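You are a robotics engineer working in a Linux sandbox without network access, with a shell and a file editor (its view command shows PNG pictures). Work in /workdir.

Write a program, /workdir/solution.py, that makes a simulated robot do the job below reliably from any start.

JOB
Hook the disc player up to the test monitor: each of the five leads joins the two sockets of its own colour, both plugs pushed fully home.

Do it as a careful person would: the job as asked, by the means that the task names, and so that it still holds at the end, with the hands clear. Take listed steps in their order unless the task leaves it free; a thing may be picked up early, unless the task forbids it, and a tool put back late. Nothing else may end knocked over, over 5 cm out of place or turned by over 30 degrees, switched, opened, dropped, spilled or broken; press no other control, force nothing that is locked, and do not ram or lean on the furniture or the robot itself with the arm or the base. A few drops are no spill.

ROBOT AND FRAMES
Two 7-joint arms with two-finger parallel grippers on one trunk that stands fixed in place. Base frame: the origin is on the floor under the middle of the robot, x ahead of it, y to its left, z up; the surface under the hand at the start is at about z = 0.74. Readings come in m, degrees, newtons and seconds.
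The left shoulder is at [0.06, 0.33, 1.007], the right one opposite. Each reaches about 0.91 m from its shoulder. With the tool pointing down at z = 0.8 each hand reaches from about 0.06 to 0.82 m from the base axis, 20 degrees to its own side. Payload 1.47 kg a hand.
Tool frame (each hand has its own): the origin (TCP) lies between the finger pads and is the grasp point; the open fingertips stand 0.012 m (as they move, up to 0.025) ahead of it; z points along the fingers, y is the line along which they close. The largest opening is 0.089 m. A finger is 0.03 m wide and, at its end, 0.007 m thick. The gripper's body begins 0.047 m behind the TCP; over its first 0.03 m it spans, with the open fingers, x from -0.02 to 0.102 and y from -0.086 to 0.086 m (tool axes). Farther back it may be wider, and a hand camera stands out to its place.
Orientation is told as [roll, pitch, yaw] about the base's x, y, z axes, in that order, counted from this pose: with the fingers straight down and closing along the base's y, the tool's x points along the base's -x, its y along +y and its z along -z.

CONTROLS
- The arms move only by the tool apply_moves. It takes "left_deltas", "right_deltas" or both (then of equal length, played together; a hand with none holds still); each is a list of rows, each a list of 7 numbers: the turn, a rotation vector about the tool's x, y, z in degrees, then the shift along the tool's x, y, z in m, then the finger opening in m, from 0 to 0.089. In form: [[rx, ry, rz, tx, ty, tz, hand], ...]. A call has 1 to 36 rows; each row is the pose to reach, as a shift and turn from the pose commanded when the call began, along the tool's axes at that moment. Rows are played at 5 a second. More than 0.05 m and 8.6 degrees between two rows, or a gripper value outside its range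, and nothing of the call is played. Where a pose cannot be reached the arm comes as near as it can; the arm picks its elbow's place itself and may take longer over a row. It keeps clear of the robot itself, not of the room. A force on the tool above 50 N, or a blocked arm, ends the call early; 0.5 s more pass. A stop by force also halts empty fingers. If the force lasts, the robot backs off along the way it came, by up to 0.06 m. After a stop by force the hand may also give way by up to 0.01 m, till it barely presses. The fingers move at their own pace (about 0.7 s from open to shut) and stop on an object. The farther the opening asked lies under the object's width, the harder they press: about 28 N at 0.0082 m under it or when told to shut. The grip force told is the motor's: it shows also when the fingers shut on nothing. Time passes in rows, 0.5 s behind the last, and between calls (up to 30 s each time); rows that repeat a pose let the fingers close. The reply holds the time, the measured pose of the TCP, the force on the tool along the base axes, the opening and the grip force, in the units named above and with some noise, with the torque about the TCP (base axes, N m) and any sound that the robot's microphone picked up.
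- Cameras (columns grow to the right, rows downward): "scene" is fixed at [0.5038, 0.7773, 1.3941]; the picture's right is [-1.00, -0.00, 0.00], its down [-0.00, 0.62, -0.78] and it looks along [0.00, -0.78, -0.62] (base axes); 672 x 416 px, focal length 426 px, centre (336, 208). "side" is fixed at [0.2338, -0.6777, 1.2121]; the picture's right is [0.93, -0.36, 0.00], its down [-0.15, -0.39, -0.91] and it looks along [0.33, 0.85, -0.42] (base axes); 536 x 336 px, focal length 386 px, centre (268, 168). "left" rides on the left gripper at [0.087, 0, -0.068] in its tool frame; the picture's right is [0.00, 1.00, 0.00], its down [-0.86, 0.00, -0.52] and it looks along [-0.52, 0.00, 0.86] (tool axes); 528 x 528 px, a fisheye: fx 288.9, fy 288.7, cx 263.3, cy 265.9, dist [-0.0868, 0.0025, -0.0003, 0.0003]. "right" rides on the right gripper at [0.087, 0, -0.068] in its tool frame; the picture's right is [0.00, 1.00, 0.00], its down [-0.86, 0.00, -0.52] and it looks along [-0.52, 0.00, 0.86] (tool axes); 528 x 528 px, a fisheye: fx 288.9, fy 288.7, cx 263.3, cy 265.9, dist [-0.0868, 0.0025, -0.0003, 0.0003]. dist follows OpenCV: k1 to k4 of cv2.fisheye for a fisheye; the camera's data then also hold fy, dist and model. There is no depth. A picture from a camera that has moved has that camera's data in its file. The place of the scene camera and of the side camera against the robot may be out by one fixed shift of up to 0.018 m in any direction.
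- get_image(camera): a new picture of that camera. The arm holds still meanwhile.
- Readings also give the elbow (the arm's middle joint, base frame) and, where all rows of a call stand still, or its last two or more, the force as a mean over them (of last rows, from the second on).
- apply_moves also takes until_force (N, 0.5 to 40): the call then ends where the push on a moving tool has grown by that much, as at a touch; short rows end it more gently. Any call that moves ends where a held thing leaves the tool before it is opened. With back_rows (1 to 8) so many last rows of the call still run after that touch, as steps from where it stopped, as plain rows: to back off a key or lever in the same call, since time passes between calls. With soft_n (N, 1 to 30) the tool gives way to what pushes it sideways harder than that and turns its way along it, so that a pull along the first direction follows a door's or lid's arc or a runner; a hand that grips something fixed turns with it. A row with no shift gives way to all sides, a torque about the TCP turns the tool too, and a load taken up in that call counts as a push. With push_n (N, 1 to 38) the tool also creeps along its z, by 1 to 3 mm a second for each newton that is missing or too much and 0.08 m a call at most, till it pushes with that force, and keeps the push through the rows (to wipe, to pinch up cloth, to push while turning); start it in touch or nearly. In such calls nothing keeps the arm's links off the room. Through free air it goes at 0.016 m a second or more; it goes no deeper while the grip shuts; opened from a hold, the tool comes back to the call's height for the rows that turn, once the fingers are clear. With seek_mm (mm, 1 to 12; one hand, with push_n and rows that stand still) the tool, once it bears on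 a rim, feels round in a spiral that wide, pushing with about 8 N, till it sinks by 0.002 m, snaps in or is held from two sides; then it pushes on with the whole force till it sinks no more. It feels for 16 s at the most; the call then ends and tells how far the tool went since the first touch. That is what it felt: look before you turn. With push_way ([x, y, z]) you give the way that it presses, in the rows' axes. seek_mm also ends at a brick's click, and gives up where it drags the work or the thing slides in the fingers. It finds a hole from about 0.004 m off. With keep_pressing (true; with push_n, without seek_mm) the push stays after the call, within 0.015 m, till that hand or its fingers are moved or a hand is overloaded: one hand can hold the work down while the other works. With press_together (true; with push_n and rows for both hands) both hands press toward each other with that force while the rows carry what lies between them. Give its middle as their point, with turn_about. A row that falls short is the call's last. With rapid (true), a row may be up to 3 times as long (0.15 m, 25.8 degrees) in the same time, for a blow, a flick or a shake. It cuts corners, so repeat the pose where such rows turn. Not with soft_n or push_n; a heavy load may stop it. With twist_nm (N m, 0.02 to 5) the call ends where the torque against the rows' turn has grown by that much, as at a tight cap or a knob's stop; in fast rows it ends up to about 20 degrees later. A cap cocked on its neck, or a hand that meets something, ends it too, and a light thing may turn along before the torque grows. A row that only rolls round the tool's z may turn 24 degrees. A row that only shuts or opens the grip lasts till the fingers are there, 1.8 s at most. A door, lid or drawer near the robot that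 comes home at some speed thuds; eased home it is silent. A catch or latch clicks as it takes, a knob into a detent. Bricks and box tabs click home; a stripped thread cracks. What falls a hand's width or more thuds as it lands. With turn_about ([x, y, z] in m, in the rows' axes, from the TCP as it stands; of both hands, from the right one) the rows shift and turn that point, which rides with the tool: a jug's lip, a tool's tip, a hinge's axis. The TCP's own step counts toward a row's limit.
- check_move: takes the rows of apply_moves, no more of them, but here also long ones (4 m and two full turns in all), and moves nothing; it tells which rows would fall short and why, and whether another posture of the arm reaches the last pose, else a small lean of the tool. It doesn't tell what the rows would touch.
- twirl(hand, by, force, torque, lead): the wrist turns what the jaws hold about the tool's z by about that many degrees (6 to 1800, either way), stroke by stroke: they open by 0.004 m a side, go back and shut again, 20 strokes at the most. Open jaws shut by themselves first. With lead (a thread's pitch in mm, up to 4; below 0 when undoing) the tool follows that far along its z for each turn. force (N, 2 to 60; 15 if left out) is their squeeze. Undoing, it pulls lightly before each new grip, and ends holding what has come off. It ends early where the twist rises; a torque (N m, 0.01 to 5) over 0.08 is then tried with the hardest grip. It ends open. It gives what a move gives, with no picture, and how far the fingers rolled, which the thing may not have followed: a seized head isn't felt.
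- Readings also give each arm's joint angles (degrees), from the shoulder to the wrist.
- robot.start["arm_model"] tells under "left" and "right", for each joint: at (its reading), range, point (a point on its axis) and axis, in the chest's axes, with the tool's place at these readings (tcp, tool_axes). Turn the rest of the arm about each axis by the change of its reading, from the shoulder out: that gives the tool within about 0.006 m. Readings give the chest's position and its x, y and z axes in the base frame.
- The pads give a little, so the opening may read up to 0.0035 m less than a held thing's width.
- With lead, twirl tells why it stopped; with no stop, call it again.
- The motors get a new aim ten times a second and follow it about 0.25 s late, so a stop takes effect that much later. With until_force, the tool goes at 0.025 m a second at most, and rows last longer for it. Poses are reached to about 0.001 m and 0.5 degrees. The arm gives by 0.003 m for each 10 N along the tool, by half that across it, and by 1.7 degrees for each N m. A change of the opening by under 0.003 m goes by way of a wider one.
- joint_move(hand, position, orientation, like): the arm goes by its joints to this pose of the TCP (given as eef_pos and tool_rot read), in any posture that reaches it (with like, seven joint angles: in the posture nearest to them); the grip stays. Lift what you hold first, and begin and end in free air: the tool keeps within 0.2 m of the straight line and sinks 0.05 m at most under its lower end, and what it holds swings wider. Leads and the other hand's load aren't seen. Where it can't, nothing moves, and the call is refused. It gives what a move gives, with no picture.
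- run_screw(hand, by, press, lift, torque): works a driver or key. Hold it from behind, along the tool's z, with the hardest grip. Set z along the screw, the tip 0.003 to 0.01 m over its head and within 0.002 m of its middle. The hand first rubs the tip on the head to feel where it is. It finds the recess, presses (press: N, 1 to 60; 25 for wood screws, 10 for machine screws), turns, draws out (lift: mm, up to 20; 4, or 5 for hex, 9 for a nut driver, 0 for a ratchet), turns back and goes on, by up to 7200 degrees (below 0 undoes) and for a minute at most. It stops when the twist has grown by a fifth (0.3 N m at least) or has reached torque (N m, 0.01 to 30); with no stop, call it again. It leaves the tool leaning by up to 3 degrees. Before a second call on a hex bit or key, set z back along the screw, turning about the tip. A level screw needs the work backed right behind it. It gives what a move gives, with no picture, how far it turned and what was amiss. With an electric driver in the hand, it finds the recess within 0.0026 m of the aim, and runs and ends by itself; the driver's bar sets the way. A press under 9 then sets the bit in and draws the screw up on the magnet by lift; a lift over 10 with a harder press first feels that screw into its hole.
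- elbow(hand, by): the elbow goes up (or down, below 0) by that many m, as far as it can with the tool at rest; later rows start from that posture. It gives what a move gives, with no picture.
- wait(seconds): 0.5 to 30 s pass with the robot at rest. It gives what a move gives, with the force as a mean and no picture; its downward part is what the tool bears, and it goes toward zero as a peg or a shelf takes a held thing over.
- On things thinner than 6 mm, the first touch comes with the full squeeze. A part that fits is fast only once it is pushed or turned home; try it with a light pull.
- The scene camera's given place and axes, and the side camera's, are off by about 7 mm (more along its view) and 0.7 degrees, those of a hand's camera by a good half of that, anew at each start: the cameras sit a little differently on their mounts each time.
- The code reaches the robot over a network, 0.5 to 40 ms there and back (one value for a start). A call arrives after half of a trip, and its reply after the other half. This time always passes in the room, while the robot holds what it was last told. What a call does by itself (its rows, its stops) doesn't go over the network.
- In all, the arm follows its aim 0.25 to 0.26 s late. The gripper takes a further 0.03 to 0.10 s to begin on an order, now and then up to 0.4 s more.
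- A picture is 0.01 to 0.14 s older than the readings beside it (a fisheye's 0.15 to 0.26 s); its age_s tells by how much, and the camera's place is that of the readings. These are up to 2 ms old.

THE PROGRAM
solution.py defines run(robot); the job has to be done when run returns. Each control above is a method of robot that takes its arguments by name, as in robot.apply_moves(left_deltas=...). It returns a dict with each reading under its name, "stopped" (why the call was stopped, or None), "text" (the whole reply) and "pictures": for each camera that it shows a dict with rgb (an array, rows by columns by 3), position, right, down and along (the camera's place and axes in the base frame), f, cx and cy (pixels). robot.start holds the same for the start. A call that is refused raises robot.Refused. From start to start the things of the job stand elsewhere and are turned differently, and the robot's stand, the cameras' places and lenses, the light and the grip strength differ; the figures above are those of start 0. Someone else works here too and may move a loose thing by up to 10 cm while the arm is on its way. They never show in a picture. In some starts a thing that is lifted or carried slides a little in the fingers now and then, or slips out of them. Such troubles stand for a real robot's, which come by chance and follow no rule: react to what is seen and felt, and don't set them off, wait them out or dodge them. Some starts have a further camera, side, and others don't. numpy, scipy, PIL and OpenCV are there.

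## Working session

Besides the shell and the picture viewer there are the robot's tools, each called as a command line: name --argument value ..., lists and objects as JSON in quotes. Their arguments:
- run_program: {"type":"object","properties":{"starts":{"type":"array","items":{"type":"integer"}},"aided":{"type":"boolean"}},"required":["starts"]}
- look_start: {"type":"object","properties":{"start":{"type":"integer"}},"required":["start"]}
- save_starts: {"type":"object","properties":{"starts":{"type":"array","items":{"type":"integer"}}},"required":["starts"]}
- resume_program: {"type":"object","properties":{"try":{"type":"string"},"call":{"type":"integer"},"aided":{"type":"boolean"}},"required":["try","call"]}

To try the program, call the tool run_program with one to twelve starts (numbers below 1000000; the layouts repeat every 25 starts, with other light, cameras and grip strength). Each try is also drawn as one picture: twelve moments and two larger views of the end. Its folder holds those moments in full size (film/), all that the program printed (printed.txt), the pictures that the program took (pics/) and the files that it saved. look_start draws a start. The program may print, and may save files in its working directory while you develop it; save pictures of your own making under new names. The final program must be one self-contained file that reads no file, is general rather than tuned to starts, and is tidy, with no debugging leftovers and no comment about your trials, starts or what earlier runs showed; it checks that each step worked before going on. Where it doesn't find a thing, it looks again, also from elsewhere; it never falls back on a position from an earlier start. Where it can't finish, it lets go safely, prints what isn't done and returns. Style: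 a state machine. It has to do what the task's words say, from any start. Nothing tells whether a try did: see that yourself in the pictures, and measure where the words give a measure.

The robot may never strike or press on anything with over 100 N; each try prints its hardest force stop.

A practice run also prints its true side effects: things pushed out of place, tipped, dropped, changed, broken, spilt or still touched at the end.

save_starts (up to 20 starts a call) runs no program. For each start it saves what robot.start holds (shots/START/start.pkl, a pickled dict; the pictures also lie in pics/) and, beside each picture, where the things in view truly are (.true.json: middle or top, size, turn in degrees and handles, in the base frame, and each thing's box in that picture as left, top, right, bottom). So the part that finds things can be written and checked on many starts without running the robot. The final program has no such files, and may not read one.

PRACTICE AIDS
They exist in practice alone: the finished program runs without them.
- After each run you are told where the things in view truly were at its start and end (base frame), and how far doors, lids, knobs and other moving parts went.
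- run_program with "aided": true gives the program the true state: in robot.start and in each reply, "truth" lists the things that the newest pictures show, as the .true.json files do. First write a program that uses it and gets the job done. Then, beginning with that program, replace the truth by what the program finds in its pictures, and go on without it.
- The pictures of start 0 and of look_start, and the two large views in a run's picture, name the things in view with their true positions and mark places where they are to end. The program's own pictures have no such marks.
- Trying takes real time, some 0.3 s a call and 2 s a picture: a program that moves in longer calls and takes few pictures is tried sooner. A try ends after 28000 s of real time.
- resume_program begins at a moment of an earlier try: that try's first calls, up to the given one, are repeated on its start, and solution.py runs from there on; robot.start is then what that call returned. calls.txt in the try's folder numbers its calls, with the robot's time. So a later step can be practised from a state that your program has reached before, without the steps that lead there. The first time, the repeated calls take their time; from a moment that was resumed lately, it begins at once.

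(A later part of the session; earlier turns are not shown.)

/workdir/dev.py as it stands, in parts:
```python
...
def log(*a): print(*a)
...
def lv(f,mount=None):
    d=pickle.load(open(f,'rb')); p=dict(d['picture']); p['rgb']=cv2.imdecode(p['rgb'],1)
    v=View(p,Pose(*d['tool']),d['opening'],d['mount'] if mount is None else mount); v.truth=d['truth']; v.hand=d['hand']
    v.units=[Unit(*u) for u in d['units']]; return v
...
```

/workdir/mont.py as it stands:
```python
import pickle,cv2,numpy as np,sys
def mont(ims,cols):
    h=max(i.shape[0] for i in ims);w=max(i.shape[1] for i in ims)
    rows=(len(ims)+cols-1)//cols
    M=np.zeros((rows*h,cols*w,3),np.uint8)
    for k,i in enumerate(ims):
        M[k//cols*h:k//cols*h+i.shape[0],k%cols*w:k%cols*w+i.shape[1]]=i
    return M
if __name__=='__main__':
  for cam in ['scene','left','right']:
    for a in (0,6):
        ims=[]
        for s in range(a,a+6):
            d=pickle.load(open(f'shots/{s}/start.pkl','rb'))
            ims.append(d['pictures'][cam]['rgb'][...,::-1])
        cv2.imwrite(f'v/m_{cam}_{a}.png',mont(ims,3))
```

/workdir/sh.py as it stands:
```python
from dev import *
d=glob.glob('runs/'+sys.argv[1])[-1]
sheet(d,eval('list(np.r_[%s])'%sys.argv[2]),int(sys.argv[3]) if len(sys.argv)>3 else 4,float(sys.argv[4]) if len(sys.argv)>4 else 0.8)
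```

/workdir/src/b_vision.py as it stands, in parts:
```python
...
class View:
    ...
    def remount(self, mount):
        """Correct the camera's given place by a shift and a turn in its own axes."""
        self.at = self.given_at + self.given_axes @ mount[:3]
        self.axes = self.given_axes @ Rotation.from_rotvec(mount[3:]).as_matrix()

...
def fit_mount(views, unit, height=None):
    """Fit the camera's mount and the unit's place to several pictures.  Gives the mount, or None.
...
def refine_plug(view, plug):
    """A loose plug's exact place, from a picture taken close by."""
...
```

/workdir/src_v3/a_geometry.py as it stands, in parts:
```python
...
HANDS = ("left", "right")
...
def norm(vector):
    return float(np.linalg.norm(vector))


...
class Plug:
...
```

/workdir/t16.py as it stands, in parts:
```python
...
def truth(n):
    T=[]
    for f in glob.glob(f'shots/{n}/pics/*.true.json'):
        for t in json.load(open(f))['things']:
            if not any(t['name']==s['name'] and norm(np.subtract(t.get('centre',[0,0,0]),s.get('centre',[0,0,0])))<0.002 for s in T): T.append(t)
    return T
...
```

```bash
cd /workdir; cat src/b_vision.py
```

```text
# ---------------------------------------------------------------- pictures

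# Hue range, and the saturation on a lead's edge, in a picture whose bench is made grey.
PAINT = {"red": (-14, 12.5, 0.62), "orange": (12.5, 44, 0.62), "green": (85, 155, 0.27), "blue": (-165, -105, 0.34)}


class View:
    """A hand camera's picture, with the tool's pose and opening at that time."""

    def __init__(self, picture, tool, opening, mount):
        self.rgb = np.asarray(picture["rgb"])
        self.tool, self.opening = tool, opening
        self.focal = np.array([picture["f"], picture.get("fy", picture["f"])])
        self.centre = np.array([picture["cx"], picture["cy"]])
        self.dist = np.array(picture["dist"])
        self.given_at = np.array(picture["position"], float)
        given = np.array([picture["right"], picture["down"], picture["along"]], float).T
        self.given_axes = Rotation.from_matrix(given).as_matrix()
        self.remount(mount)

    def remount(self, mount):
        """Correct the camera's given place by a shift and a turn in its own axes."""
        self.at = self.given_at + self.given_axes @ mount[:3]
        self.axes = self.given_axes @ Rotation.from_rotvec(mount[3:]).as_matrix()

    def _stretch(self, angle):
        return np.polyval(np.r_[self.dist[::-1], 1.0], angle * angle)

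    def project(self, points):
        local = (np.asarray(points) - self.at) @ self.axes
        radius = np.hypot(local[..., 0], local[..., 1]) + 1e-12
        angle = np.minimum(np.arctan2(radius, local[..., 2]), 1.5)
        return local[..., :2] * (angle * self._stretch(angle) / radius)[..., None] * self.focal + self.centre

    def camera_rays(self, pixels):
        flat = (np.asarray(pixels) - self.centre) / self.focal
        radius = np.linalg.norm(flat, axis=-1) + 1e-12
        angle = radius
        for _ in range(12):
            angle = radius / self._stretch(angle)
        return np.concatenate([flat * (np.sin(angle) / radius)[..., None], np.cos(angle)[..., None]], -1)

    def sample(self, image, points, outside=0.0):
        """The image's values where these points show."""
        return self.sample_pixels(image, self.project(points), outside)

    @staticmethod
    def sample_pixels(image, pixels, outside=0.0):
        return ndimage.map_coordinates(image, [pixels[..., 1], pixels[..., 0]], np.float32, order=1, cval=outside)

    def outline(self, *parts):
        """The mask of some convex bodies, each given by points."""
        mask = np.zeros(self.rgb.shape[:2], np.uint8)
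        for points in parts:
            hull = cv2.convexHull(np.round(self.project(points) * 16).astype(np.int32))
            cv2.fillConvexPoly(mask, hull, 1, shift=4)
        return mask

    @cached_property
    def clear(self):
        """1 where the picture shows the room, 0 on the gripper and off the lens."""
        half, tip = self.opening / 2, finger_tip(self.opening)
        parts = []
        for sign in (1, -1):
            section = (((0, tip), (0.007, tip), (0, tip - 0.047), (0.007, tip - 0.047)),
                       ((0, tip - 0.018), (0.013, tip - 0.018), (0, tip - 0.05), (0.013, tip - 0.05)),
                       ((0.002, tip - 0.042), (0.016, tip - 0.042), (0.034, tip - 0.066), (0.002, tip - 0.08),
                        (0.05, tip - 0.08)))
            for shape in section:
                parts.append(self.tool.to_base([[x, sign * (half + y), z] for y, z in shape
                                                for x in (-FINGER_HALF_WIDTH, FINGER_HALF_WIDTH)]))
        hidden = self.outline(*parts)
        rows, columns = np.indices(hidden.shape)
        hidden[np.hypot(columns - self.centre[0], rows - self.centre[1]) > 0.97 * self.focal[0]] = 1
        hidden[rows > self.centre[1] + 0.56 * self.focal[1]] = 1
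        return 1 - cv2.dilate(hidden, np.ones((5, 5), np.uint8))

    @cached_property
    def bench_colour(self):
        height, width = self.rgb.shape[:2]
        patch = self.rgb[height // 8:height // 2:2, width // 5:4 * width // 5:2].reshape(-1, 3)
        return np.maximum(np.median(patch, axis=0), 10.0)

    @cached_property
    def tones(self):
        """Hue, saturation and brightness, all counted from the bench's colour."""
        even = cv2.GaussianBlur(self.rgb.astype(np.float32), (0, 0), 0.6) / self.bench_colour
        warm = even[..., 0] - (even[..., 1] + even[..., 2]) / 2
        yellow = (even[..., 1] - even[..., 2]) * 0.866
        bright = even.mean(axis=2)
        return np.degrees(np.arctan2(yellow, warm)), np.hypot(warm, yellow) / (bright + 0.05), bright

    @cached_property
    def paint(self):
        """For each colour, how much of each pixel has it: 0 to 1."""
        hue, saturation, bright = self.tones
        lit = np.clip((bright - 0.12) / 0.08, 0, 1)
        maps = {colour: (hue > low) * (hue <= high) * lit * np.clip(saturation / edge - 0.5, 0, 1)
                for colour, (low, high, edge) in PAINT.items()}
        glare = min(1.7, float(np.mean(255.0 / self.bench_colour)))
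        pale = (saturation < 0.5) & (hue > -25) & (hue < 60)
        shining = np.clip(2 * (bright - 1) / (glare - 1) - 0.5, 0, 1) * (saturation > 0.1)
        fringe = cv2.dilate((saturation > 0.6).astype(np.uint8), np.ones((5, 5), np.uint8))
        shaded = np.clip((saturation - 0.13) / 0.1, 0, 1) * np.clip((bright - 0.5) / 0.25, 0, 1) * (1 - fringe)
        maps["white"] = pale * np.maximum(shining, shaded)
        return {colour: amount.astype(np.float32) for colour, amount in maps.items()}

    @cached_property
    def value(self):
        return self.rgb.max(axis=2).astype(np.float32)

    def disc(self, unit, colour):
        """The mask of a socket's disc, with a margin."""
        return self.outline(unit.socket(colour) + circle(DISC_RADIUS + 0.002, np.arange(0, 360, 20), unit.frame[1]))

    def seated_plugs(self, unit, colours):
        """The mask of these plugs, sitting in the unit."""
        return self.outline(*[plug_rings(unit.seat(colour), unit.inward, part)
                              for colour in colours for part in (BODY, BOOT)])


# ---------------------------------------------------------------- sockets

def circle(radius, angles, across):
    angles = np.radians(angles)
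    return radius * (np.outer(np.cos(angles), across) + np.outer(np.sin(angles), UP))


def search_unit(view, near, reach, colours=None):
    """Look for a row of five sockets, each of another colour, within reach (x, y) of a place."""
    cell = 0.002
    xs = np.arange(-reach[0] - 0.03, reach[0] + 0.03, cell)
    ys = np.arange(-reach[1] - 0.07, reach[1] + 0.07, cell)
    grid = near + np.stack(np.meshgrid(xs, ys, [0.0], indexing="ij"), -1)
    inner = view.project(grid + circle(0.007, np.arange(0, 360, 45), heading(90)))
    outer = view.project(grid + circle(0.0145, [0, 40, 75, 105, 140, 180], heading(90)))
    dark = view.sample_pixels((view.tones[2] < 0.55).astype(np.float32), outer).mean(-1)
    discs = np.array([view.sample_pixels(view.paint[c] * view.clear, inner).mean(-1) * dark ** 2 for c in COLOURS])
    best = None
    for yaw in np.arange(-24, 25, 1.5):
        steps = np.outer(np.arange(-2, 3), heading(yaw + 90)[:2]) * SOCKET_PITCH / cell
        slots = np.array([np.roll(discs, -np.round(step).astype(int), (1, 2)) for step in steps])
        if colours:
            total = sum(slots[i, COLOURS.index(c)] for i, c in enumerate(colours))
        else:
            total = np.minimum(slots.max(1).sum(0), slots.max(0).sum(0))
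        total = ndimage.uniform_filter(total, 2) * (np.abs(grid[:, :, 0, :2] - near[:2]) <= reach).all(-1)
        i, j = np.unravel_index(total.argmax(), total.shape)
        if best is None or total[i, j] > best[0]:
            best = total[i, j], grid[i, j, 0], yaw, slots[:, :, i, j]
    score, centre, yaw, table = best
    if colours:
        return Unit(centre, yaw, colours) if score > 1.7 else None
    order = tuple(COLOURS[k] for k in table.argmax(1))
    return Unit(centre, yaw, order) if len(set(order)) == 5 and table.max(1).min() > 0.25 else None


def edges(view, image, lines):
    """Where the image steps from dark to bright along each line of points, and whether it clearly does."""
    profile = view.sample(image, lines)
    low, high = profile[..., :4].mean(-1), profile[..., -4:].mean(-1)
    part = np.clip(2 * (profile - low[..., None]) / np.maximum(high - low, 1)[..., None] - 0.5, 0, 1)
    step = lines[..., 1, :] - lines[..., 0, :]
    return lines[..., -1, :] - (part.sum(-1, keepdims=True) - 0.5) * step, high > 1.45 * low + 6


def rim_rays(view, unit, slack, ignore=None):
    """Rays, in the camera's axes, to points on the rims of the sockets' discs, and whose they are."""
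    across = unit.frame[1]
    usable = view.clear * (1 - cv2.dilate(view.seated_plugs(unit, unit.plugged), np.ones((7, 7), np.uint8)))
    usable = (usable if ignore is None else usable * (1 - ignore)).astype(np.float32)
    spokes = circle(1.0, np.arange(0, 360, 7.5), across)
    steps = np.arange(-slack, slack + 1e-6, 0.001)
    shifts = steps[:, None, None] * across + steps[None, :, None] * UP
    rims = unit.sockets[:, None] + shifts[:, :, None, None]
    inside = view.project(rims + (DISC_RADIUS - 0.002) * spokes[::3])
    outside = view.project(rims + (DISC_RADIUS + 0.002) * spokes[::3])
    level = np.log(view.value + 10)
    step = np.clip(view.sample_pixels(level, inside) - view.sample_pixels(level, outside), -0.7, 0.7)
    fit = (step * view.sample_pixels(usable, inside) * view.sample_pixels(usable, outside)).sum((2, 3))
    shift = shifts[np.unravel_index(ndimage.gaussian_filter(fit, 1.0).argmax(), fit.shape)]

    radii = DISC_RADIUS + np.linspace(0.0035, -0.0035, 29)
    lines = unit.sockets[:, None, None] + shift + spokes[:, None] * radii[:, None]
    points, good = edges(view, view.value, lines)
    good &= view.sample(usable, lines).min(-1) > 0.99
    return view.camera_rays(view.project(points[good])), np.nonzero(good)[0]


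def rim_errors(view, unit, rays, owners):
    """By how much the rays miss the rims, on the unit's panel."""
    rays = rays @ view.axes.T
    hits = view.at + rays * ((unit.centre - view.at) @ unit.inward / (rays @ unit.inward))[:, None]
    return np.linalg.norm(hits - unit.sockets[owners], axis=1) - DISC_RADIUS


def track_unit(view, unit, slack=0.008, ignore=None):
    """Bring the unit's place up to date from one picture.  False if it isn't where it was."""
    trial = Unit(unit.centre, unit.yaw, unit.colours, unit.has_screen, unit.plugged)
    start = np.r_[unit.centre[:2], unit.yaw]

    def errors(guess):
        trial.centre, trial.yaw = np.r_[guess[:2], unit.centre[2]], guess[2]
        return np.r_[rim_errors(view, trial, rays, owners) / 0.0003, (guess - start) / [0.01, 0.01, 1.0]]

    for reach in (slack, 0.002):
        rays, owners = rim_rays(view, trial, reach, ignore)
        if len(owners) < 25:
            return False
        fit = least_squares(errors, np.r_[trial.centre[:2], trial.yaw], x_scale=[0.001, 0.001, 0.5], loss="soft_l1")
        close = np.abs(errors(fit.x)[:-3]) < 2.5
    seen = [i for i in range(5) if np.sum(close & (owners == i)) >= 8]
    if close.mean() < 0.7 or sum(disc_paint(view, trial, i, unit.colours[i]) > 0.2 for i in seen) < 2:
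        return False
    unit.centre, unit.yaw = trial.centre, float(trial.yaw)
    return True


def finger_rays(views):
    """Rays, in the camera's axes, to the ends and the outer sides of the open fingers."""
    view, reach = views[0], np.linspace(-0.003, 0.003, 25)
    brightest = np.max([other.value * 128 / other.bench_colour.max() for other in views], axis=0)
    ends = [[(FINGER_HALF_WIDTH, sign * (OPEN_SIDE - inset), OPEN_END + step) for step in reach]
            for sign in (1, -1) for inset in (0.002, 0.003, 0.004)]
    sides = [[(FINGER_HALF_WIDTH, sign * (OPEN_SIDE + step), OPEN_END - inset) for step in reach]
             for sign in (1, -1) for inset in (0.004, 0.007, 0.010)]
    found = [edges(view, brightest, view.tool.to_base(lines)) for lines in (ends, sides)]
    return [view.camera_rays(view.project(points[good])) for points, good in found]


def finger_errors(view, rays):
    """By how much these rays miss the fingers' ends and sides."""
    eye = view.tool.to_tool(view.at)
    ends, sides = (eye + way * (FINGER_HALF_WIDTH - eye[0]) / way[:, :1]
                   for way in (part @ view.axes.T @ view.tool.axes for part in rays))
    return np.r_[ends[:, 2] - OPEN_END, np.abs(sides[:, 1]) - OPEN_SIDE]


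def fit_mount(views, unit, height=None):
    """Fit the camera's mount and the unit's place to several pictures.  Gives the mount, or None.

    Without a height for the sockets this is a first, rough fit.  With one, the open fingers count too.
    """
    def errors(guess):
        unit.centre, unit.yaw = np.r_[guess[6:8], height or guess[8]], float(guess[9])
        terms = [guess[:3] / 0.004, guess[3:6] / 0.007]
        for view, (rays, owners) in zip(views, rims):
            view.remount(guess[:6])
            terms.append(rim_errors(view, unit, rays, owners) / (0.003 * norm(view.at - unit.centre)))
        return np.concatenate(terms + ([finger_errors(views[0], fingers) / 0.0002] if height else []))

    guess = np.r_[np.zeros(6), unit.centre, unit.yaw]
    for slack in (0.004, 0.002, 0.002) if height else (0.014, 0.006, 0.002):
        rims, fingers = [rim_rays(view, unit, slack) for view in views], finger_rays(views)
        guess = least_squares(errors, guess, x_scale=[0.001] * 3 + [0.003] * 3 + [0.001] * 3 + [0.5], loss="soft_l1").x
        misses = np.abs(errors(guess)[6:])
    log("calibrate", (guess * 1000).round(1).tolist(), (finger_errors(views[0], fingers) * 1000).round(1)[1::3].tolist(), [len(o) for _, o in rims], "fit", np.median(misses).round(2), np.mean(misses < 1.5).round(2))  #DEV
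    enough = sum(len(owners) >= 40 for _, owners in rims) >= 3
    return guess[:6] if enough and np.mean(misses < 1.5) > 0.8 else None


def disc_paint(view, unit, index, colour):
    """How much of this colour a socket's disc shows."""
    ring = unit.sockets[index] + circle(0.0075, np.arange(0, 360, 20), unit.frame[1])
    return float(view.sample(view.paint[colour] * view.clear, ring).mean())


def read_row(views, unit):
    """Settle which five marks on the panel are the sockets, and their colours.  False if that is in doubt."""
    def worst_rim(trial):
        counts = np.zeros(5)
        for view in views:
            rays, owners = rim_rays(view, trial, 0.001)
            counts += np.bincount(owners[np.abs(rim_errors(view, trial, rays, owners)) < 0.0007], minlength=5)
        log("rims", counts)  #DEV
        return counts.min()

    trials = [Unit(unit.centre + slot * SOCKET_PITCH * unit.frame[1], unit.yaw, ()) for slot in (-1, 0, 1)]
    counts = [worst_rim(trial) for trial in trials]
    unit.centre = trials[int(np.argmax(counts))].centre
    table = np.array([[max(disc_paint(view, unit, index, colour) for view in views) for colour in COLOURS]
                      for index in range(5)])
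    chosen = linear_sum_assignment(-table)
    unit.colours = tuple(COLOURS[k] for k in chosen[1])
    log("row", unit.colours, table[chosen].round(2))  #DEV
    return max(counts) >= 60 and np.sum(table[chosen] > 0.5) >= 4


# ---------------------------------------------------------------- leads

def patch(along, across):
    """A grid of points in the frame of a plug or a cable, given in millimetres."""
    return np.array([[s, v] for s in along for v in across]) * 0.001


def laid_out(points, at, yaw):
    return np.asarray(at)[..., None, :] + points @ np.array([heading(yaw), heading(yaw + 90)])


class BenchMap:
    """The bench from above, a cell to the millimetre, drawn from the nearest of some pictures."""
    CELL = 0.001
    SPECK = 25  # cells: smaller marks are noise
    GLINT = 90  # cells: a plug's bare metal shines white, but no larger than this

    def __init__(self, views, units, bench, low, high):
        self.bench, self.low = bench, np.array(low[:2], float)
        xs, ys = (np.arange(low[k], high[k], self.CELL) for k in (0, 1))
        self.points = np.stack(np.meshgrid(xs, ys, [bench + 0.004], indexing="ij"), -1)[:, :, 0]
        shape = self.points.shape[:2]
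        self.paint = {colour: np.zeros(shape, np.float32) for colour in COLOURS}
        self.overhead = np.zeros(shape, bool)  # where a plugged cable may hang in the air
        taken = np.zeros(shape, bool)
        nearest = np.full(shape, np.inf)
        for view in views:
            pixels = view.project(self.points)
            distance = np.linalg.norm(self.points - view.at, axis=-1)
            use = (view.sample_pixels(self.bench_shown(view, units), pixels) > 0.99) & (distance < nearest)
            nearest[use] = distance[use]
            for colour in COLOURS:
                self.paint[colour][use] = view.sample_pixels(view.paint[colour], pixels[use])
            self.overhead[use] = self.under_cables(view, units, self.points[use])
            _, saturation, bright = view.tones
            taken[use] = view.sample_pixels((saturation > 0.2) | (bright < 0.3), pixels[use]) > 0.5
        self.seen = np.isfinite(nearest)
        taken = ndimage.binary_closing(taken | (self.paint["white"] > 0.5), iterations=2)
        self.bulky = self.without_specks(self.distance_to(self.distance_to(~taken) > 0.017) < 0.027, 4000)
        self.mask = {colour: self.without_specks((self.paint[colour] > 0.5) & ~self.bulky,
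                                                 self.GLINT if colour == "white" else self.SPECK) for colour in COLOURS}

    @staticmethod
    def bench_shown(view, units):
        shown = view.clear.copy()
        for unit in units:
            shown &= 1 - view.seated_plugs(unit, unit.plugged)
            for box in unit.boxes:
                for left in np.linspace(*box[1], 10, endpoint=False):
                    slab = (box[0], (left, left + np.ptp(box[1]) / 10), box[2])
                    shown &= 1 - view.outline(unit.centre + corners(slab) @ unit.frame)
        return shown

    def under_cables(self, view, units, points):
        """Which of these places have a plugged cable over them, at any height that the picture allows."""
        under = np.zeros(len(points), bool)
        for unit in units:
            for colour in unit.plugged:
                near = np.linalg.norm(points - unit.seat(colour), axis=1) < 0.12
                pixels_a_cell = (self.CELL * view.focal[0] / norm(unit.seat(colour) - view.at)) ** 2
                cable = self.without_specks(view.paint[colour] > 0.5, self.GLINT * pixels_a_cell)
                for height in np.arange(0, SOCKET_HEIGHT, 0.003):
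                    under[near] |= view.sample(cable, points[near] + height * UP) > 0.5
        return under

    @staticmethod
    def without_specks(mask, least):
        labels, _ = ndimage.label(mask, np.ones((3, 3)))
        return mask & (np.bincount(labels.ravel())[labels] >= least)

    def distance_to(self, mask):
        return np.minimum(cv2.distanceTransform((~mask).astype(np.uint8), cv2.DIST_L2, 5), 1000) * self.CELL

    def sample(self, image, points, outside=0.0):
        cells = (np.asarray(points)[..., :2] - self.low) / self.CELL
        return ndimage.map_coordinates(image, [cells[..., 0], cells[..., 1]], np.float32, order=1, cval=outside)

    def lead(self, colour, near=None):
        """Where this lead lies: the long marks of its colour, and any that reaches a given place."""
        mask = self.mask[colour]
        labels = ndimage.label(self.distance_to(mask) < 0.012)[0] * mask
        sizes = np.bincount(labels[mask & (self.distance_to(self.bulky) > 0.03)], minlength=labels.max() + 1)
        keep = sizes > 0.3 * sizes.max()
        if near is not None:
            keep[labels[mask][np.linalg.norm(self.points[mask] - near, axis=1) < 0.015]] = True
        return keep[labels]

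    def others(self, colour):
        """Where the other leads lie."""
        return np.any([mask for name, mask in self.mask.items() if name != colour], axis=0)

    def find_plugs(self, colour):
        """Loose plugs of this colour, the surest first."""
        body = patch(range(-13, 9, 3), (-4, -2, 0, 2, 4))
        boot = patch(range(-29, -16, 2), (-1, 0, 1))
        beside = np.r_[patch(range(-12, 9, 4), (-13, -11, 11, 13)), patch(range(-32, -20, 2), (-9, -7, 7, 9))]
        ahead = patch(range(17, 28, 2), (-4, -2, 0, 2, 4))
        paint = self.paint[colour]
        crowd = np.maximum(paint, np.float32(0.5) * ~self.seen)
        spots = self.points[::2, ::2][self.distance_to(~self.mask[colour])[::2, ::2] >= 0.004]
        if not len(spots):
            return []
        yaws = np.arange(-180, 180, 6)
        scores = np.zeros((len(spots), len(yaws)))
        for k, yaw in enumerate(yaws):
            inside, tail, front = (self.sample(paint, laid_out(part, spots, yaw)).mean(1)
                                   for part in (body, boot, ahead))
            flank = self.sample(crowd, laid_out(beside, spots, yaw), 1.0).mean(1)
            scores[:, k] = 0.7 * inside + 0.3 * tail - 0.8 * flank - 0.5 * front - 0.5 * (tail < 0.3)
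        plugs = []
        while scores.max() > 0.6:
            i, k = np.unravel_index(scores.argmax(), scores.shape)
            plug = Plug(colour, np.r_[spots[i, :2], self.bench + PLUG_RADIUS], float(yaws[k]), float(scores[i, k]))
            apart = np.abs((spots - spots[i]) @ np.array([heading(plug.yaw), heading(plug.yaw + 90)]).T)
            scores[(apart[:, 0] < 0.032) & (apart[:, 1] < 0.011)] = 0
            if self.has_cable(plug):
                plugs.append(plug)
        return plugs

    def has_cable(self, plug):
        """Whether a thin line of the plug's colour goes on from its back, or under something else."""
        fan = np.array([heading(plug.yaw + 180 + turn) for turn in np.arange(-45, 46, 1.5)])
        arcs = plug.at + np.arange(0.030, 0.075, 0.005)[:, None, None] * fan
        filled = (self.sample(self.mask[plug.colour], arcs) > 0.5).mean(1)
        hidden = self.sample(self.seen & ~self.others(plug.colour), arcs[:, len(fan) // 2]) < 0.5
        return np.mean((filled > 0) & (filled < 0.3) | hidden) > 0.55


def fit_plug(view, colour, place, count, pull=None, ignore=None):
    """Match a plug's outline to the picture.

    place(values) gives the plug's middle and axis for so many values, which start at 0 and are
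    scaled like millimetres.  Gives the values, and how well the outline fits: up to 1.
    """
    zoom = 3
    at, axis = place(np.zeros(count))
    around = view.project(plug_rings(at, axis, ((-0.05, 0.018), (0.03, 0.018))))
    low, high = np.floor(around.min(0)), np.ceil(around.max(0))
    columns, rows = (low[k] + np.arange(int(high[k] - low[k]) * zoom) / zoom for k in (0, 1))
    pixels = np.stack(np.meshgrid(columns, rows), -1)
    paint = view.sample_pixels(view.paint[colour], pixels)
    counts = view.sample_pixels(np.ones_like(view.value) if ignore is None else 1.0 - ignore, pixels)
    vote = (2 * paint - 1) * counts

    def outline(values):
        mask = np.zeros(paint.shape, np.uint8)
        for part in (BODY, BOOT, STUB):
            points = (view.project(plug_rings(*place(values), part)) - low) * zoom
            cv2.fillConvexPoly(mask, cv2.convexHull(np.round(points * 16).astype(np.int32)), 255, cv2.LINE_AA, 4)
        return mask * np.float32(1 / 255)

    area = max(float((outline(np.zeros(count)) * counts).sum()), 1.0)

    def cost(values):
        return -float((outline(values) * vote).sum()) / area + (0 if pull is None else np.sum(pull * values ** 2))

    values = np.zeros(count)
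    for size in (2.5, 0.8):
        simplex = values + np.vstack([np.zeros(count), size * np.eye(count)])
        values = minimize(cost, values, method="Nelder-Mead",
                          options={"initial_simplex": simplex, "xatol": 0.05, "fatol": 1e-4}).x
    mask = outline(values) * counts
    return values, float((mask * paint).sum() / max(mask.sum(), 1.0))


def refine_plug(view, plug):
    """A loose plug's exact place, from a picture taken close by."""
    def place(values):
        return plug.at + np.r_[values[:2] * 0.001, 0.0], heading(plug.yaw + 2 * values[2])

    values, score = fit_plug(view, plug.colour, place, 3)
    at, axis = place(values)
    return Plug(plug.colour, at, yaw_of(axis), score)


def fit_seated_plug(view, unit, colour):
    """How far the plug stands out beyond its seat, or None if the picture doesn't tell."""
    def place(values):
        at = unit.seat(colour) - values[0] * 0.001 * unit.inward + values[1] * 0.001 * unit.frame[1]
        return at, heading(unit.yaw + 2 * values[2])

    ignore = view.disc(unit, colour) | (1 - view.clear)
    values, score = fit_plug(view, colour, place, 3, np.array([0, 0.002, 0.002]), ignore)
    log("seated", colour, values.round(2), round(score, 2))  #DEV
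    return values[0] * 0.001 if score > 0.75 and abs(values[1]) < 3 else None


def socket_is_empty(view, unit, colour):
    """Whether the part of the disc's rim shows that a plug would hide."""
    spokes = circle(1.0, np.arange(0, 360, 10), unit.frame[1])
    inside, outside = (unit.socket(colour) + (DISC_RADIUS + step) * spokes for step in (-0.0025, 0.003))
    plug = view.seated_plugs(unit, [colour]) * view.clear
    hidden = (view.sample(plug, inside) > 0.99) & (view.sample(plug, outside) > 0.99)
    shows = view.sample(view.value, inside[hidden]) > 1.45 * view.sample(view.value, outside[hidden]) + 6
    log("empty?", colour, int(shows.sum()), len(shows))  #DEV
    return len(shows) >= 3 and shows.mean() > 0.7
```

```bash
cd /workdir; python3 t11.py 018_start76 | cut -c1-200; cat dev.py | head -40; python3 - <<'E'
from dev import *
for n in (13,15,20,31,42):
    v=lv(f'runs/018_start76/v{n:03d}.pkl')
    print(n,[ (u.centre.round(4),round(u.yaw,2)) for u in v.units])
    print([(t['name'],t.get('centre'),t.get('yaw',t.get('turn'))) for t in v.truth if 'plug' not in t['name'] and 'lead' not in t['name']][:8])
print(v.truth[0])
E
```

```text
runs/018_start76 ['units [(array([0.7095, 0.2905, 0.7721]), 2.4, False), (array([0.6731, 0.0242, 0.7721]), -3.8, True)]']
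 15 r blu w 0.0127 roll   0 err [ 2.7 -0.5  0.9] tilt 90 | pick err [-2.5 -2.8 -0.4] 90 ('MISS', [-3.3, -1.5, 9.6])
 20 r ora w 0.0127 roll  10 err [ 2.  -0.5  0. ] tilt 90 | pick err [-2.6 -2.   0.6] 90 ('MISS', [-2.3, -2.2, 6.9])
 31 r gre w 0.0125 roll  10 err [ 2.9 -0.5  0.2] tilt 90 | pick err [-2.1 -3.2  0.6] 90 ('MISS', [-3.0, -2.9, 5.4])
 42 r whi w 0.0130 roll  10 err [1.2 0.2 0.1] tilt 90 | pick err [-2.4 -1.4 -0.4] 90 ('MISS', [-1.3, -0.6, 7.3])
 56 l whi w 0.0130 roll  -0 err [ 0.7 -0.1 -0.3] tilt 91 | pick err [-1.1  0.3 -0.4] 90 [7.4, 0.3, -0.0]
 67 r red w 0.0127 roll  -0 err [ 3.6 -0.2 -0.5] tilt 90 | pick err [-2.1 -2.8 -0.4] 90 ('MISS', [-2.2, 5.7])
import glob,pickle,json,sys,time
src=''.join(open(f).read() for f in sorted(glob.glob('/workdir/src/*.py')))
def log(*a): print(*a)
exec(compile(src,'all','exec'))
from mont import mont
def pview(f,mount=np.zeros(6),w=0.089):
    r=pickle.load(open(f,'rb')); h=list(r['pictures'])[0]
    v=View(r['pictures'][h],Pose.from_axes(*r['tool'][h]),w,mount); v.rep=r; return v
BGR={'red':(0,0,255),'orange':(0,140,255),'green':(0,200,0),'blue':(255,60,0),'white':(255,255,255)}
def drawmap(m,plugs=()):
    im=np.zeros(m.seen.shape+(3,),np.uint8); im[m.seen]=70; im[m.bulky]=(110,40,110)
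    for c in COLOURS: im[m.mask[c]]=BGR[c]
    for p in plugs:
        a=((p.at[:2]-m.low)/m.CELL)[::-1]; b=a+35*p.axis[:2][::-1]
        cv2.line(im,tuple(a.astype(int)),tuple(b.astype(int)),(0,255,255),1); cv2.circle(im,tuple(a.astype(int)),20,(0,255,255),1)
    return im[::-1,::-1].copy()
def lv(f,mount=None):
    d=pickle.load(open(f,'rb')); p=dict(d['picture']); p['rgb']=cv2.imdecode(p['rgb'],1)
    v=View(p,Pose(*d['tool']),d['opening'],d['mount'] if mount is None else mount); v.truth=d['truth']; v.hand=d['hand']
    v.units=[Unit(*u) for u in d['units']]; return v
def sheet(d,idx,cols=4,scale=1.0,out='v/a.png'):
    ims=[]
    for i in idx:
        v=lv(f'{d}/v{i:03d}.pkl'); im=cv2.resize(v.rgb[::-1,::-1,::-1],None,fx=scale,fy=scale,interpolation=cv2.INTER_AREA if scale<1 else cv2.INTER_CUBIC).copy(); cv2.putText(im,f'{i}{v.hand[0]}',(5,25),0,0.8,(0,255,255),2); ims.append(im)
    cv2.imwrite(out,mont(ims,cols))
13 [(array([0.7098, 0.2902, 0.7721]), 2.4), (array([0.6731, 0.0242, 0.7721]), -3.78)]
[('blue damper', [0.503, 0.526, 0.753], -90.0)]
15 [(array([0.7098, 0.2902, 0.7721]), 2.4), (array([0.6706, 0.0254, 0.7721]), -3.71)]
[('test monitor', [0.758, 0.017, 0.844], -94.0)]
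20 [(array([0.71  , 0.2908, 0.7721]), 2.59), (array([0.6735, 0.0251, 0.7721]), -3.67)]
[('test monitor', [0.758, 0.017, 0.844], -94.0)]
31 [(array([0.7099, 0.2907, 0.7721]), 2.28), (array([0.6736, 0.0247, 0.7721]), -3.73)]
[('test monitor', [0.758, 0.017, 0.844], -94.0)]
42 [(array([0.7098, 0.2909, 0.7721]), 2.35), (array([0.6733, 0.025 , 0.7721]), -3.75)]
[('test monitor', [0.758, 0.017, 0.844], -94.0)]
{'name': 'red phono lead', 'centre': [0.423, 0.048, 0.743], 'corners': [[0.398, 0.273, 0.746], [0.453, -0.176, 0.746], [0.453, -0.176, 0.746], [0.398, 0.273, 0.746]], 'top_z': 0.746}
```

```bash
cd /workdir; for d in runs/01[78]*; do echo -n "${d:5} "; grep "^calibrate" $d/log.txt | tail -2 | sed -E 's/calibrate \[(([^,]*,){6})[^]]*\]/[\1]/; s/\[[0-9]+, [0-9]+, [0-9]+, [0-9]+, [0-9]+\]//' | tr '\n' '|'; echo; done; python3 sh.py 018_start76 3,5,7,9,11,15 3 0.8
```

```text
017_start53 [-0.8, -0.0, -2.2, 3.0, 13.8, 8.0,] [-1.3, -0.5, -0.2, -0.8]  fit 0.22 0.99|[2.6, 2.3, -0.5, 5.3, -1.5, -2.5,] [0.3, -0.2, 0.9, -0.6]  fit 0.28 0.99|
017_start55 [0.3, 4.6, 5.8, -2.4, -5.0, 9.3,] [-1.4, -0.1, 0.1, 0.1]  fit 0.17 0.99|[1.8, 2.2, 3.1, -6.0, 4.5, -2.0,] [0.1, -0.5, 0.4, 0.1]  fit 0.21 0.99|
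017_start56 [-2.6, -6.1, -9.5, -5.7, -0.3, -0.3,] [-0.3, -0.6, -0.1, -0.4]  fit 0.22 0.99|[0.2, -2.6, 2.9, -0.5, 9.3, -9.5,] [-0.5, -0.8, -0.1, -0.4]  fit 0.21 0.99|
017_start59 [0.1, 3.3, -1.3, 1.4, 2.2, 16.7,] [-0.1, 0.4, 0.1, 0.8]  fit 0.23 0.99|[0.5, 1.9, -1.9, 1.3, 9.3, -1.4,] [0.1, -0.2, -0.0, 0.6]  fit 0.18 1.0|
017_start60 [1.6, -2.8, 3.4, 1.1, 10.8, 3.1,] [0.7, 1.2, 0.3, 1.5]  fit 0.24 0.99|[3.4, 5.7, 1.5, -3.8, 3.7, -1.8,] [0.6, -0.1, 0.0, 0.4]  fit 0.15 0.99|
017_start62 [-0.9, 0.9, -11.5, -5.0, -1.3, 6.0,] [-2.2, -0.8, 0.1, -0.3]  fit 0.27 0.99|[-3.4, 2.2, 2.1, -13.3, 4.3, -3.9,] [-1.4, -1.0, -0.0, -0.8]  fit 0.25 0.99|
017_start63 [-1.3, 1.8, -0.3, -6.5, -0.3, 1.2,] [-0.6, -1.1, -0.2, -0.4]  fit 0.21 0.99|[1.9, 2.0, 3.9, -1.5, -3.4, 4.4,] [-1.3, -0.5, 0.5, -1.4]  fit 0.27 0.99|
017_start65 [3.1, 0.0, -0.1, 0.7, -4.4, -0.7,] [-2.0, -1.2, -0.6, -0.6]  fit 0.33 0.99|[-1.5, -0.6, 13.0, -7.9, 4.3, -6.4,] [-1.3, -1.1, 0.5, -1.5]  fit 0.2 0.99|
017_start66 [1.3, -0.0, -1.8, -4.6, 3.0, -12.6,] [0.4, -1.7, -0.2, 0.1]  fit 0.26 0.99|[-3.0, -2.2, 10.5, -7.4, 2.0, -7.1,] [-0.1, -0.5, -0.1, -0.1]  fit 0.18 1.0|
017_start67 [1.9, -4.3, -1.6, -11.4, 3.1, -2.2,] [-0.1, -0.0, -0.6, -0.7]  fit 0.29 0.99|[-1.4, -0.7, 3.5, -3.7, -0.9, -10.9,] [-0.2, -0.1, 0.3, -0.6]  fit 0.24 1.0|
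017_start69 [-2.6, 0.2, 3.9, -13.6, 9.9, -7.7,] [1.5, 1.1, -0.0, -0.5]  fit 0.23 0.99|[-0.7, 0.9, 13.3, -10.5, -0.1, -14.1,] [1.2, 0.6, 1.1, -1.0]  fit 0.28 0.99|
017_start70 [-4.5, 0.7, -1.0, -2.7, 1.3, 6.2,] [-0.3, 0.4, 0.3, -0.0]  fit 0.19 0.99|[-2.2, -3.2, 9.3, -7.0, 0.7, -5.0,] [0.3, 0.0, 0.9, 0.2]  fit 0.27 0.99|
018_start55 [-0.0, 3.8, 7.0, -6.8, -6.4, 3.8,] [-0.1, 0.3, -0.4, 0.2]  fit 0.21 0.99|[2.1, 2.1, 3.3, -4.9, 2.3, 1.1,] [-0.1, -0.2, 0.1, 0.2]  fit 0.21 1.0|
018_start59 [-0.8, 2.9, -1.4, -0.3, 5.7, 16.7,] [0.2, 0.9, -0.2, 1.5]  fit 0.26 0.99|[0.8, 2.1, -2.0, 2.6, 7.3, -0.4,] [0.0, -0.2, 0.2, 0.4]  fit 0.15 1.0|
018_start72 [-1.7, -3.7, -5.8, -3.4, 8.4, -3.1,] [-0.0, -0.4, -0.2, 0.2]  fit 0.24 1.0|[4.1, 2.9, -7.4, -2.6, -2.2, -3.1,] [-0.0, 0.1, 0.1, -0.2]  fit 0.29 1.0|
018_start73 [-0.9, -1.2, -2.6, -1.7, 4.4, 4.1,] [-0.1, -0.1, 0.9, 0.2]  fit 0.19 1.0|[-2.2, -2.3, 2.8, -3.1, 12.3, 10.0,] [1.2, 0.9, 1.1, 1.2]  fit 0.29 0.99|
018_start74 [2.4, -0.2, 7.9, -2.7, 1.6, 0.9,] [-0.1, -0.0, -0.4, 0.0]  fit 0.19 1.0|[-2.3, -2.6, 0.4, -5.5, 5.1, 0.6,] [-0.0, -0.0, 0.3, -1.2]  fit 0.18 0.99|
018_start75 [-1.1, -2.1, -4.3, -2.6, 10.2, 4.3,] [0.5, 0.2, -0.4, 0.9]  fit 0.27 0.99|[-0.3, 5.4, 9.1, -4.1, 7.1, -1.4,] [0.0, -0.1, 0.4, 0.0]  fit 0.13 1.0|
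018_start76 [-4.3, 0.0, -0.7, -5.1, 5.4, 2.2,] [0.1, -0.3, -1.0, 0.7]  fit 0.3 0.99|[4.9, 0.1, -5.1, 0.9, -0.1, 3.0,] [-1.0, -0.4, 1.6]  fit 0.15 0.98|
018_start77 [-0.3, -3.3, 5.6, -5.3, 12.1, 2.9,] [-0.9, -1.0, -0.1, -0.2]  fit 0.28 0.99|[-4.5, -4.4, -0.2, -5.5, 4.4, -2.2,] [0.1, -0.1, -0.1, -0.4]  fit 0.2 0.99|
018_start79 [0.6, 0.2, -0.1, -2.3, -6.4, -3.9,] [-1.4, -1.2, 0.3, -0.7]  fit 0.23 0.99|[-1.8, 1.2, -7.4, -2.0, 2.9, 6.6,] [-0.2, -0.2, 1.3, -1.3]  fit 0.19 0.99|
018_start82 [-2.5, 1.4, -3.5, -1.0, -1.4, -8.0,] [0.4, -0.8, -0.0, 0.1]  fit 0.25 1.0|[0.1, -1.9, 1.5, -3.4, 6.8, 2.2,] [-0.2, 0.1, -0.2, 0.6]  fit 0.25 1.0|
018_start83 [-1.4, -6.4, 1.3, 4.0, -4.6, 10.6,] [-0.4, 0.1, 0.1, -0.3]  fit 0.22 1.0|[-2.8, 0.4, 7.3, -1.6, -0.1, 1.7,] [0.0, 0.1, 0.4, -0.5]  fit 0.23 1.0|
018_start86 [1.4, 4.9, 3.8, -2.2, 5.6, 1.9,] [0.0, 0.0, -0.2, 0.5]  fit 0.19 1.0|[2.0, -1.0, 3.8, -2.3, -0.2, -12.8,] [-0.0, -0.5, -0.2, -0.6]  fit 0.25 0.99|
```

View /workdir/v/a.png

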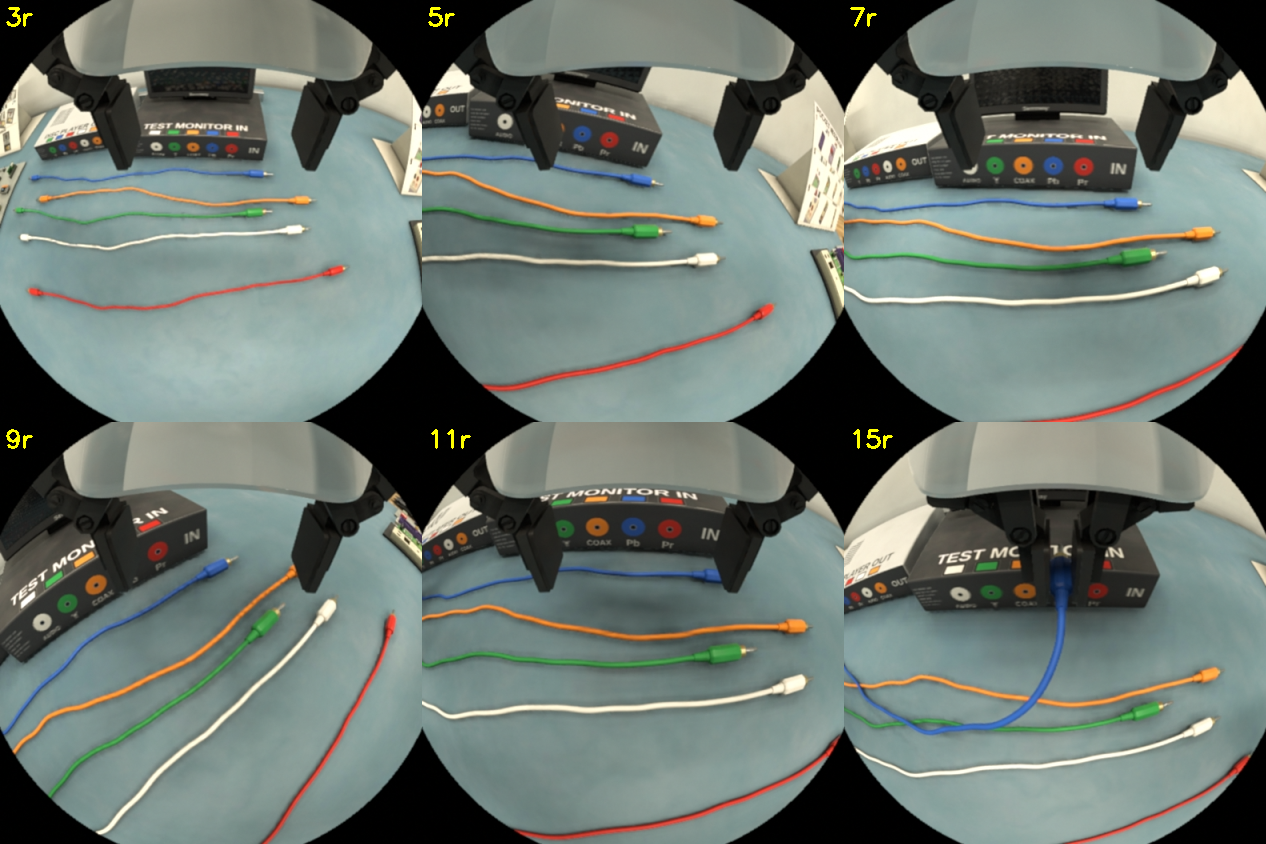

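```bash
cd /workdir; nproc; cat > t30.py <<'E'
# calibration variants against true plug places
from dev import *
import re, dev
from multiprocessing import Pool
dev.log=lambda *a:None
def picks(d):
    L=open(d+'/log.txt').read().split('\n'); out=[]
    for l in L:
        if 'VIEW' in l: n=int(l.split()[2])
        if l.startswith('STEP'): col=l.split()[1]
        if l.startswith('refined'):
            at=np.array(re.search(r'\[(.*?)\]',l).group(1).split(),float); yaw,sc=map(float,l.split(']')[1].split()[:2])
            if sc>0.9: out.append((n,col,at,yaw))
    return out
def work(d):
    try:
        V=[lv(f'{d}/v{i:03d}.pkl',np.zeros(6)) for i in range(2,14)]
    except Exception: return None
    if V[10].units==[] or V[0].truth is None or norm(V[8].tool.angles)>2: return None
    res={}
    P=picks(d)
    for k,h in enumerate(HANDS):
        views=V[k:10:2]; look=V[10+k]
        for name in ('base','look'):
            u=lv(f'{d}/v012.pkl').units[k]; 
            orig=dev.finger_rays
            if name=='look': dev.finger_rays=lambda vs:orig(vs+[look])
            for v in views: v.remount(np.zeros(6))
            m=fit_mount(views,u,u.centre[2]); dev.finger_rays=orig
            E=[]
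            for n,col,at,yaw in P:
                v=lv(f'{d}/v{n:03d}.pkl',m)
                if v.hand!=h or m is None: continue
                T=[t for t in v.truth if t['name']==col+' plug']
                if not T: continue
                t=np.array(min(T,key=lambda t:norm(np.array(t['centre'])-at))['centre'])
                p=refine_plug(v,Plug(col,at,yaw))
                if abs(t[2]-0.746)<0.0015: E.append(((t-p.at)@v.tool.axes*1000)[:2])
            if len(E)>=3: res[h,name]=np.median(E,0)
    return d,res
if __name__=='__main__':
    ds=[d for d in sorted(glob.glob('runs/01[4578]_*')) if d[-1].isdigit()]
    R=[r for r in Pool(4).map(work,ds) if r]
    pickle.dump(R,open('cal.pkl','wb'))
    for name in ('base','look'):
        A=np.array([r[h,name] for _,r in R for h in HANDS if (h,name) in r]); print(name,len(A),A.mean(0).round(2),A.std(0).round(2),np.abs(A).max(0).round(1))
    for d,r in R:
        for h in HANDS:
            if (h,'base') in r and np.abs(r[h,'base']).max()>1.5: print(d,h,r[h,'base'].round(1),r.get((h,'look'),np.zeros(1)).round(1))
E
OMP_NUM_THREADS=1 timeout 550 python3 t30.py
```

```text
2
base 69 [-1.67 -0.08] [1.46 2.23] [ 9.8 14. ]
look 69 [-1.68 -0.08] [1.46 2.23] [ 9.8 14. ]
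runs/015_start46 right [-1.6  0.5] [-1.8  0.5]
runs/015_start49 left [-1.8 -1.4] [-1.9 -1.3]
runs/015_start50 left [-1. 14.] [-1. 14.]
runs/015_start51 left [-2.5 -0.4] [-2.5 -0.4]
runs/015_start52 left [-1.6  0.7] [-1.6  0.7]
runs/015_start52 right [-2.2  0. ] [-2.2  0. ]
runs/015_start54 right [-2.  -0.4] [-2.  -0.4]
runs/015_start56 right [-2.5 -0.5] [-2.5 -0.5]
runs/015_start57 left [-1.9 -0.8] [-2.  -0.8]
runs/015_start58 right [-2.4  1.3] [-2.4  1.3]
runs/015_start64 left [-2.7 -0.8] [-2.7 -0.8]
runs/017_start53 right [-2.3  1.4] [-2.3  1.4]
runs/017_start55 left [-2.7 -0.8] [-2.8 -0.8]
runs/017_start55 right [-0.6 -1.6] [-0.6 -1.6]
runs/017_start56 left [-1.9  0.4] [-1.9  0.4]
runs/017_start56 right [-2.4 -0.8] [-2.4 -0.8]
runs/017_start59 left [-1.8 -1.1] [-1.7 -1.1]
runs/017_start62 left [-1.7  0.5] [-1.7  0.5]
runs/017_start62 right [-2.5 -0.7] [-2.5 -0.7]
runs/017_start63 left [-1.8  1.8] [-1.8  1.8]
runs/017_start63 right [-2.9 -0.8] [-2.9 -0.8]
runs/017_start65 left [-2.3  1.6] [-2.3  1.6]
runs/017_start65 right [-3.  -0.5] [-3.  -0.5]
runs/017_start66 left [-2.9 -0.1] [-2.9 -0.2]
runs/017_start66 right [-1.5 -1.2] [-1.5 -1.2]
runs/017_start67 right [-3.   0.2] [-3.   0.2]
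runs/017_start69 right [-1.9  0.2] [-2.   0.2]
runs/017_start70 right [-1.6 -9.7] [-1.6 -9.7]
runs/018_start55 left [-2.9 -0.1] [-2.9 -0.1]
runs/018_start59 left [-2.6 -1.1] [-2.7 -1.1]
runs/018_start72 left [-2.5  0.3] [-2.6  0.3]
runs/018_start74 right [-2.6 -0.3] [-2.6 -0.3]
runs/018_start76 left [-1.4  2.4] [-1.4  2.4]
runs/018_start76 right [-2.6 -2.1] [-2.7 -2. ]
runs/018_start77 left [-2.7  0.7] [-2.7  0.7]
runs/018_start77 right [-2.  -0.1] [-2.  -0.1]
runs/018_start79 right [-3.1  0.5] [-3.   0.5]
runs/018_start82 left [-1.8 -1.2] [-1.8 -1.2]
runs/018_start83 right [-2.4  0.7] [-2.4  0.7]
runs/018_start86 left [-9.8 -0. ] [-9.8 -0. ]
runs/018_start86 right [4. 1.] [4.  1.1]
```

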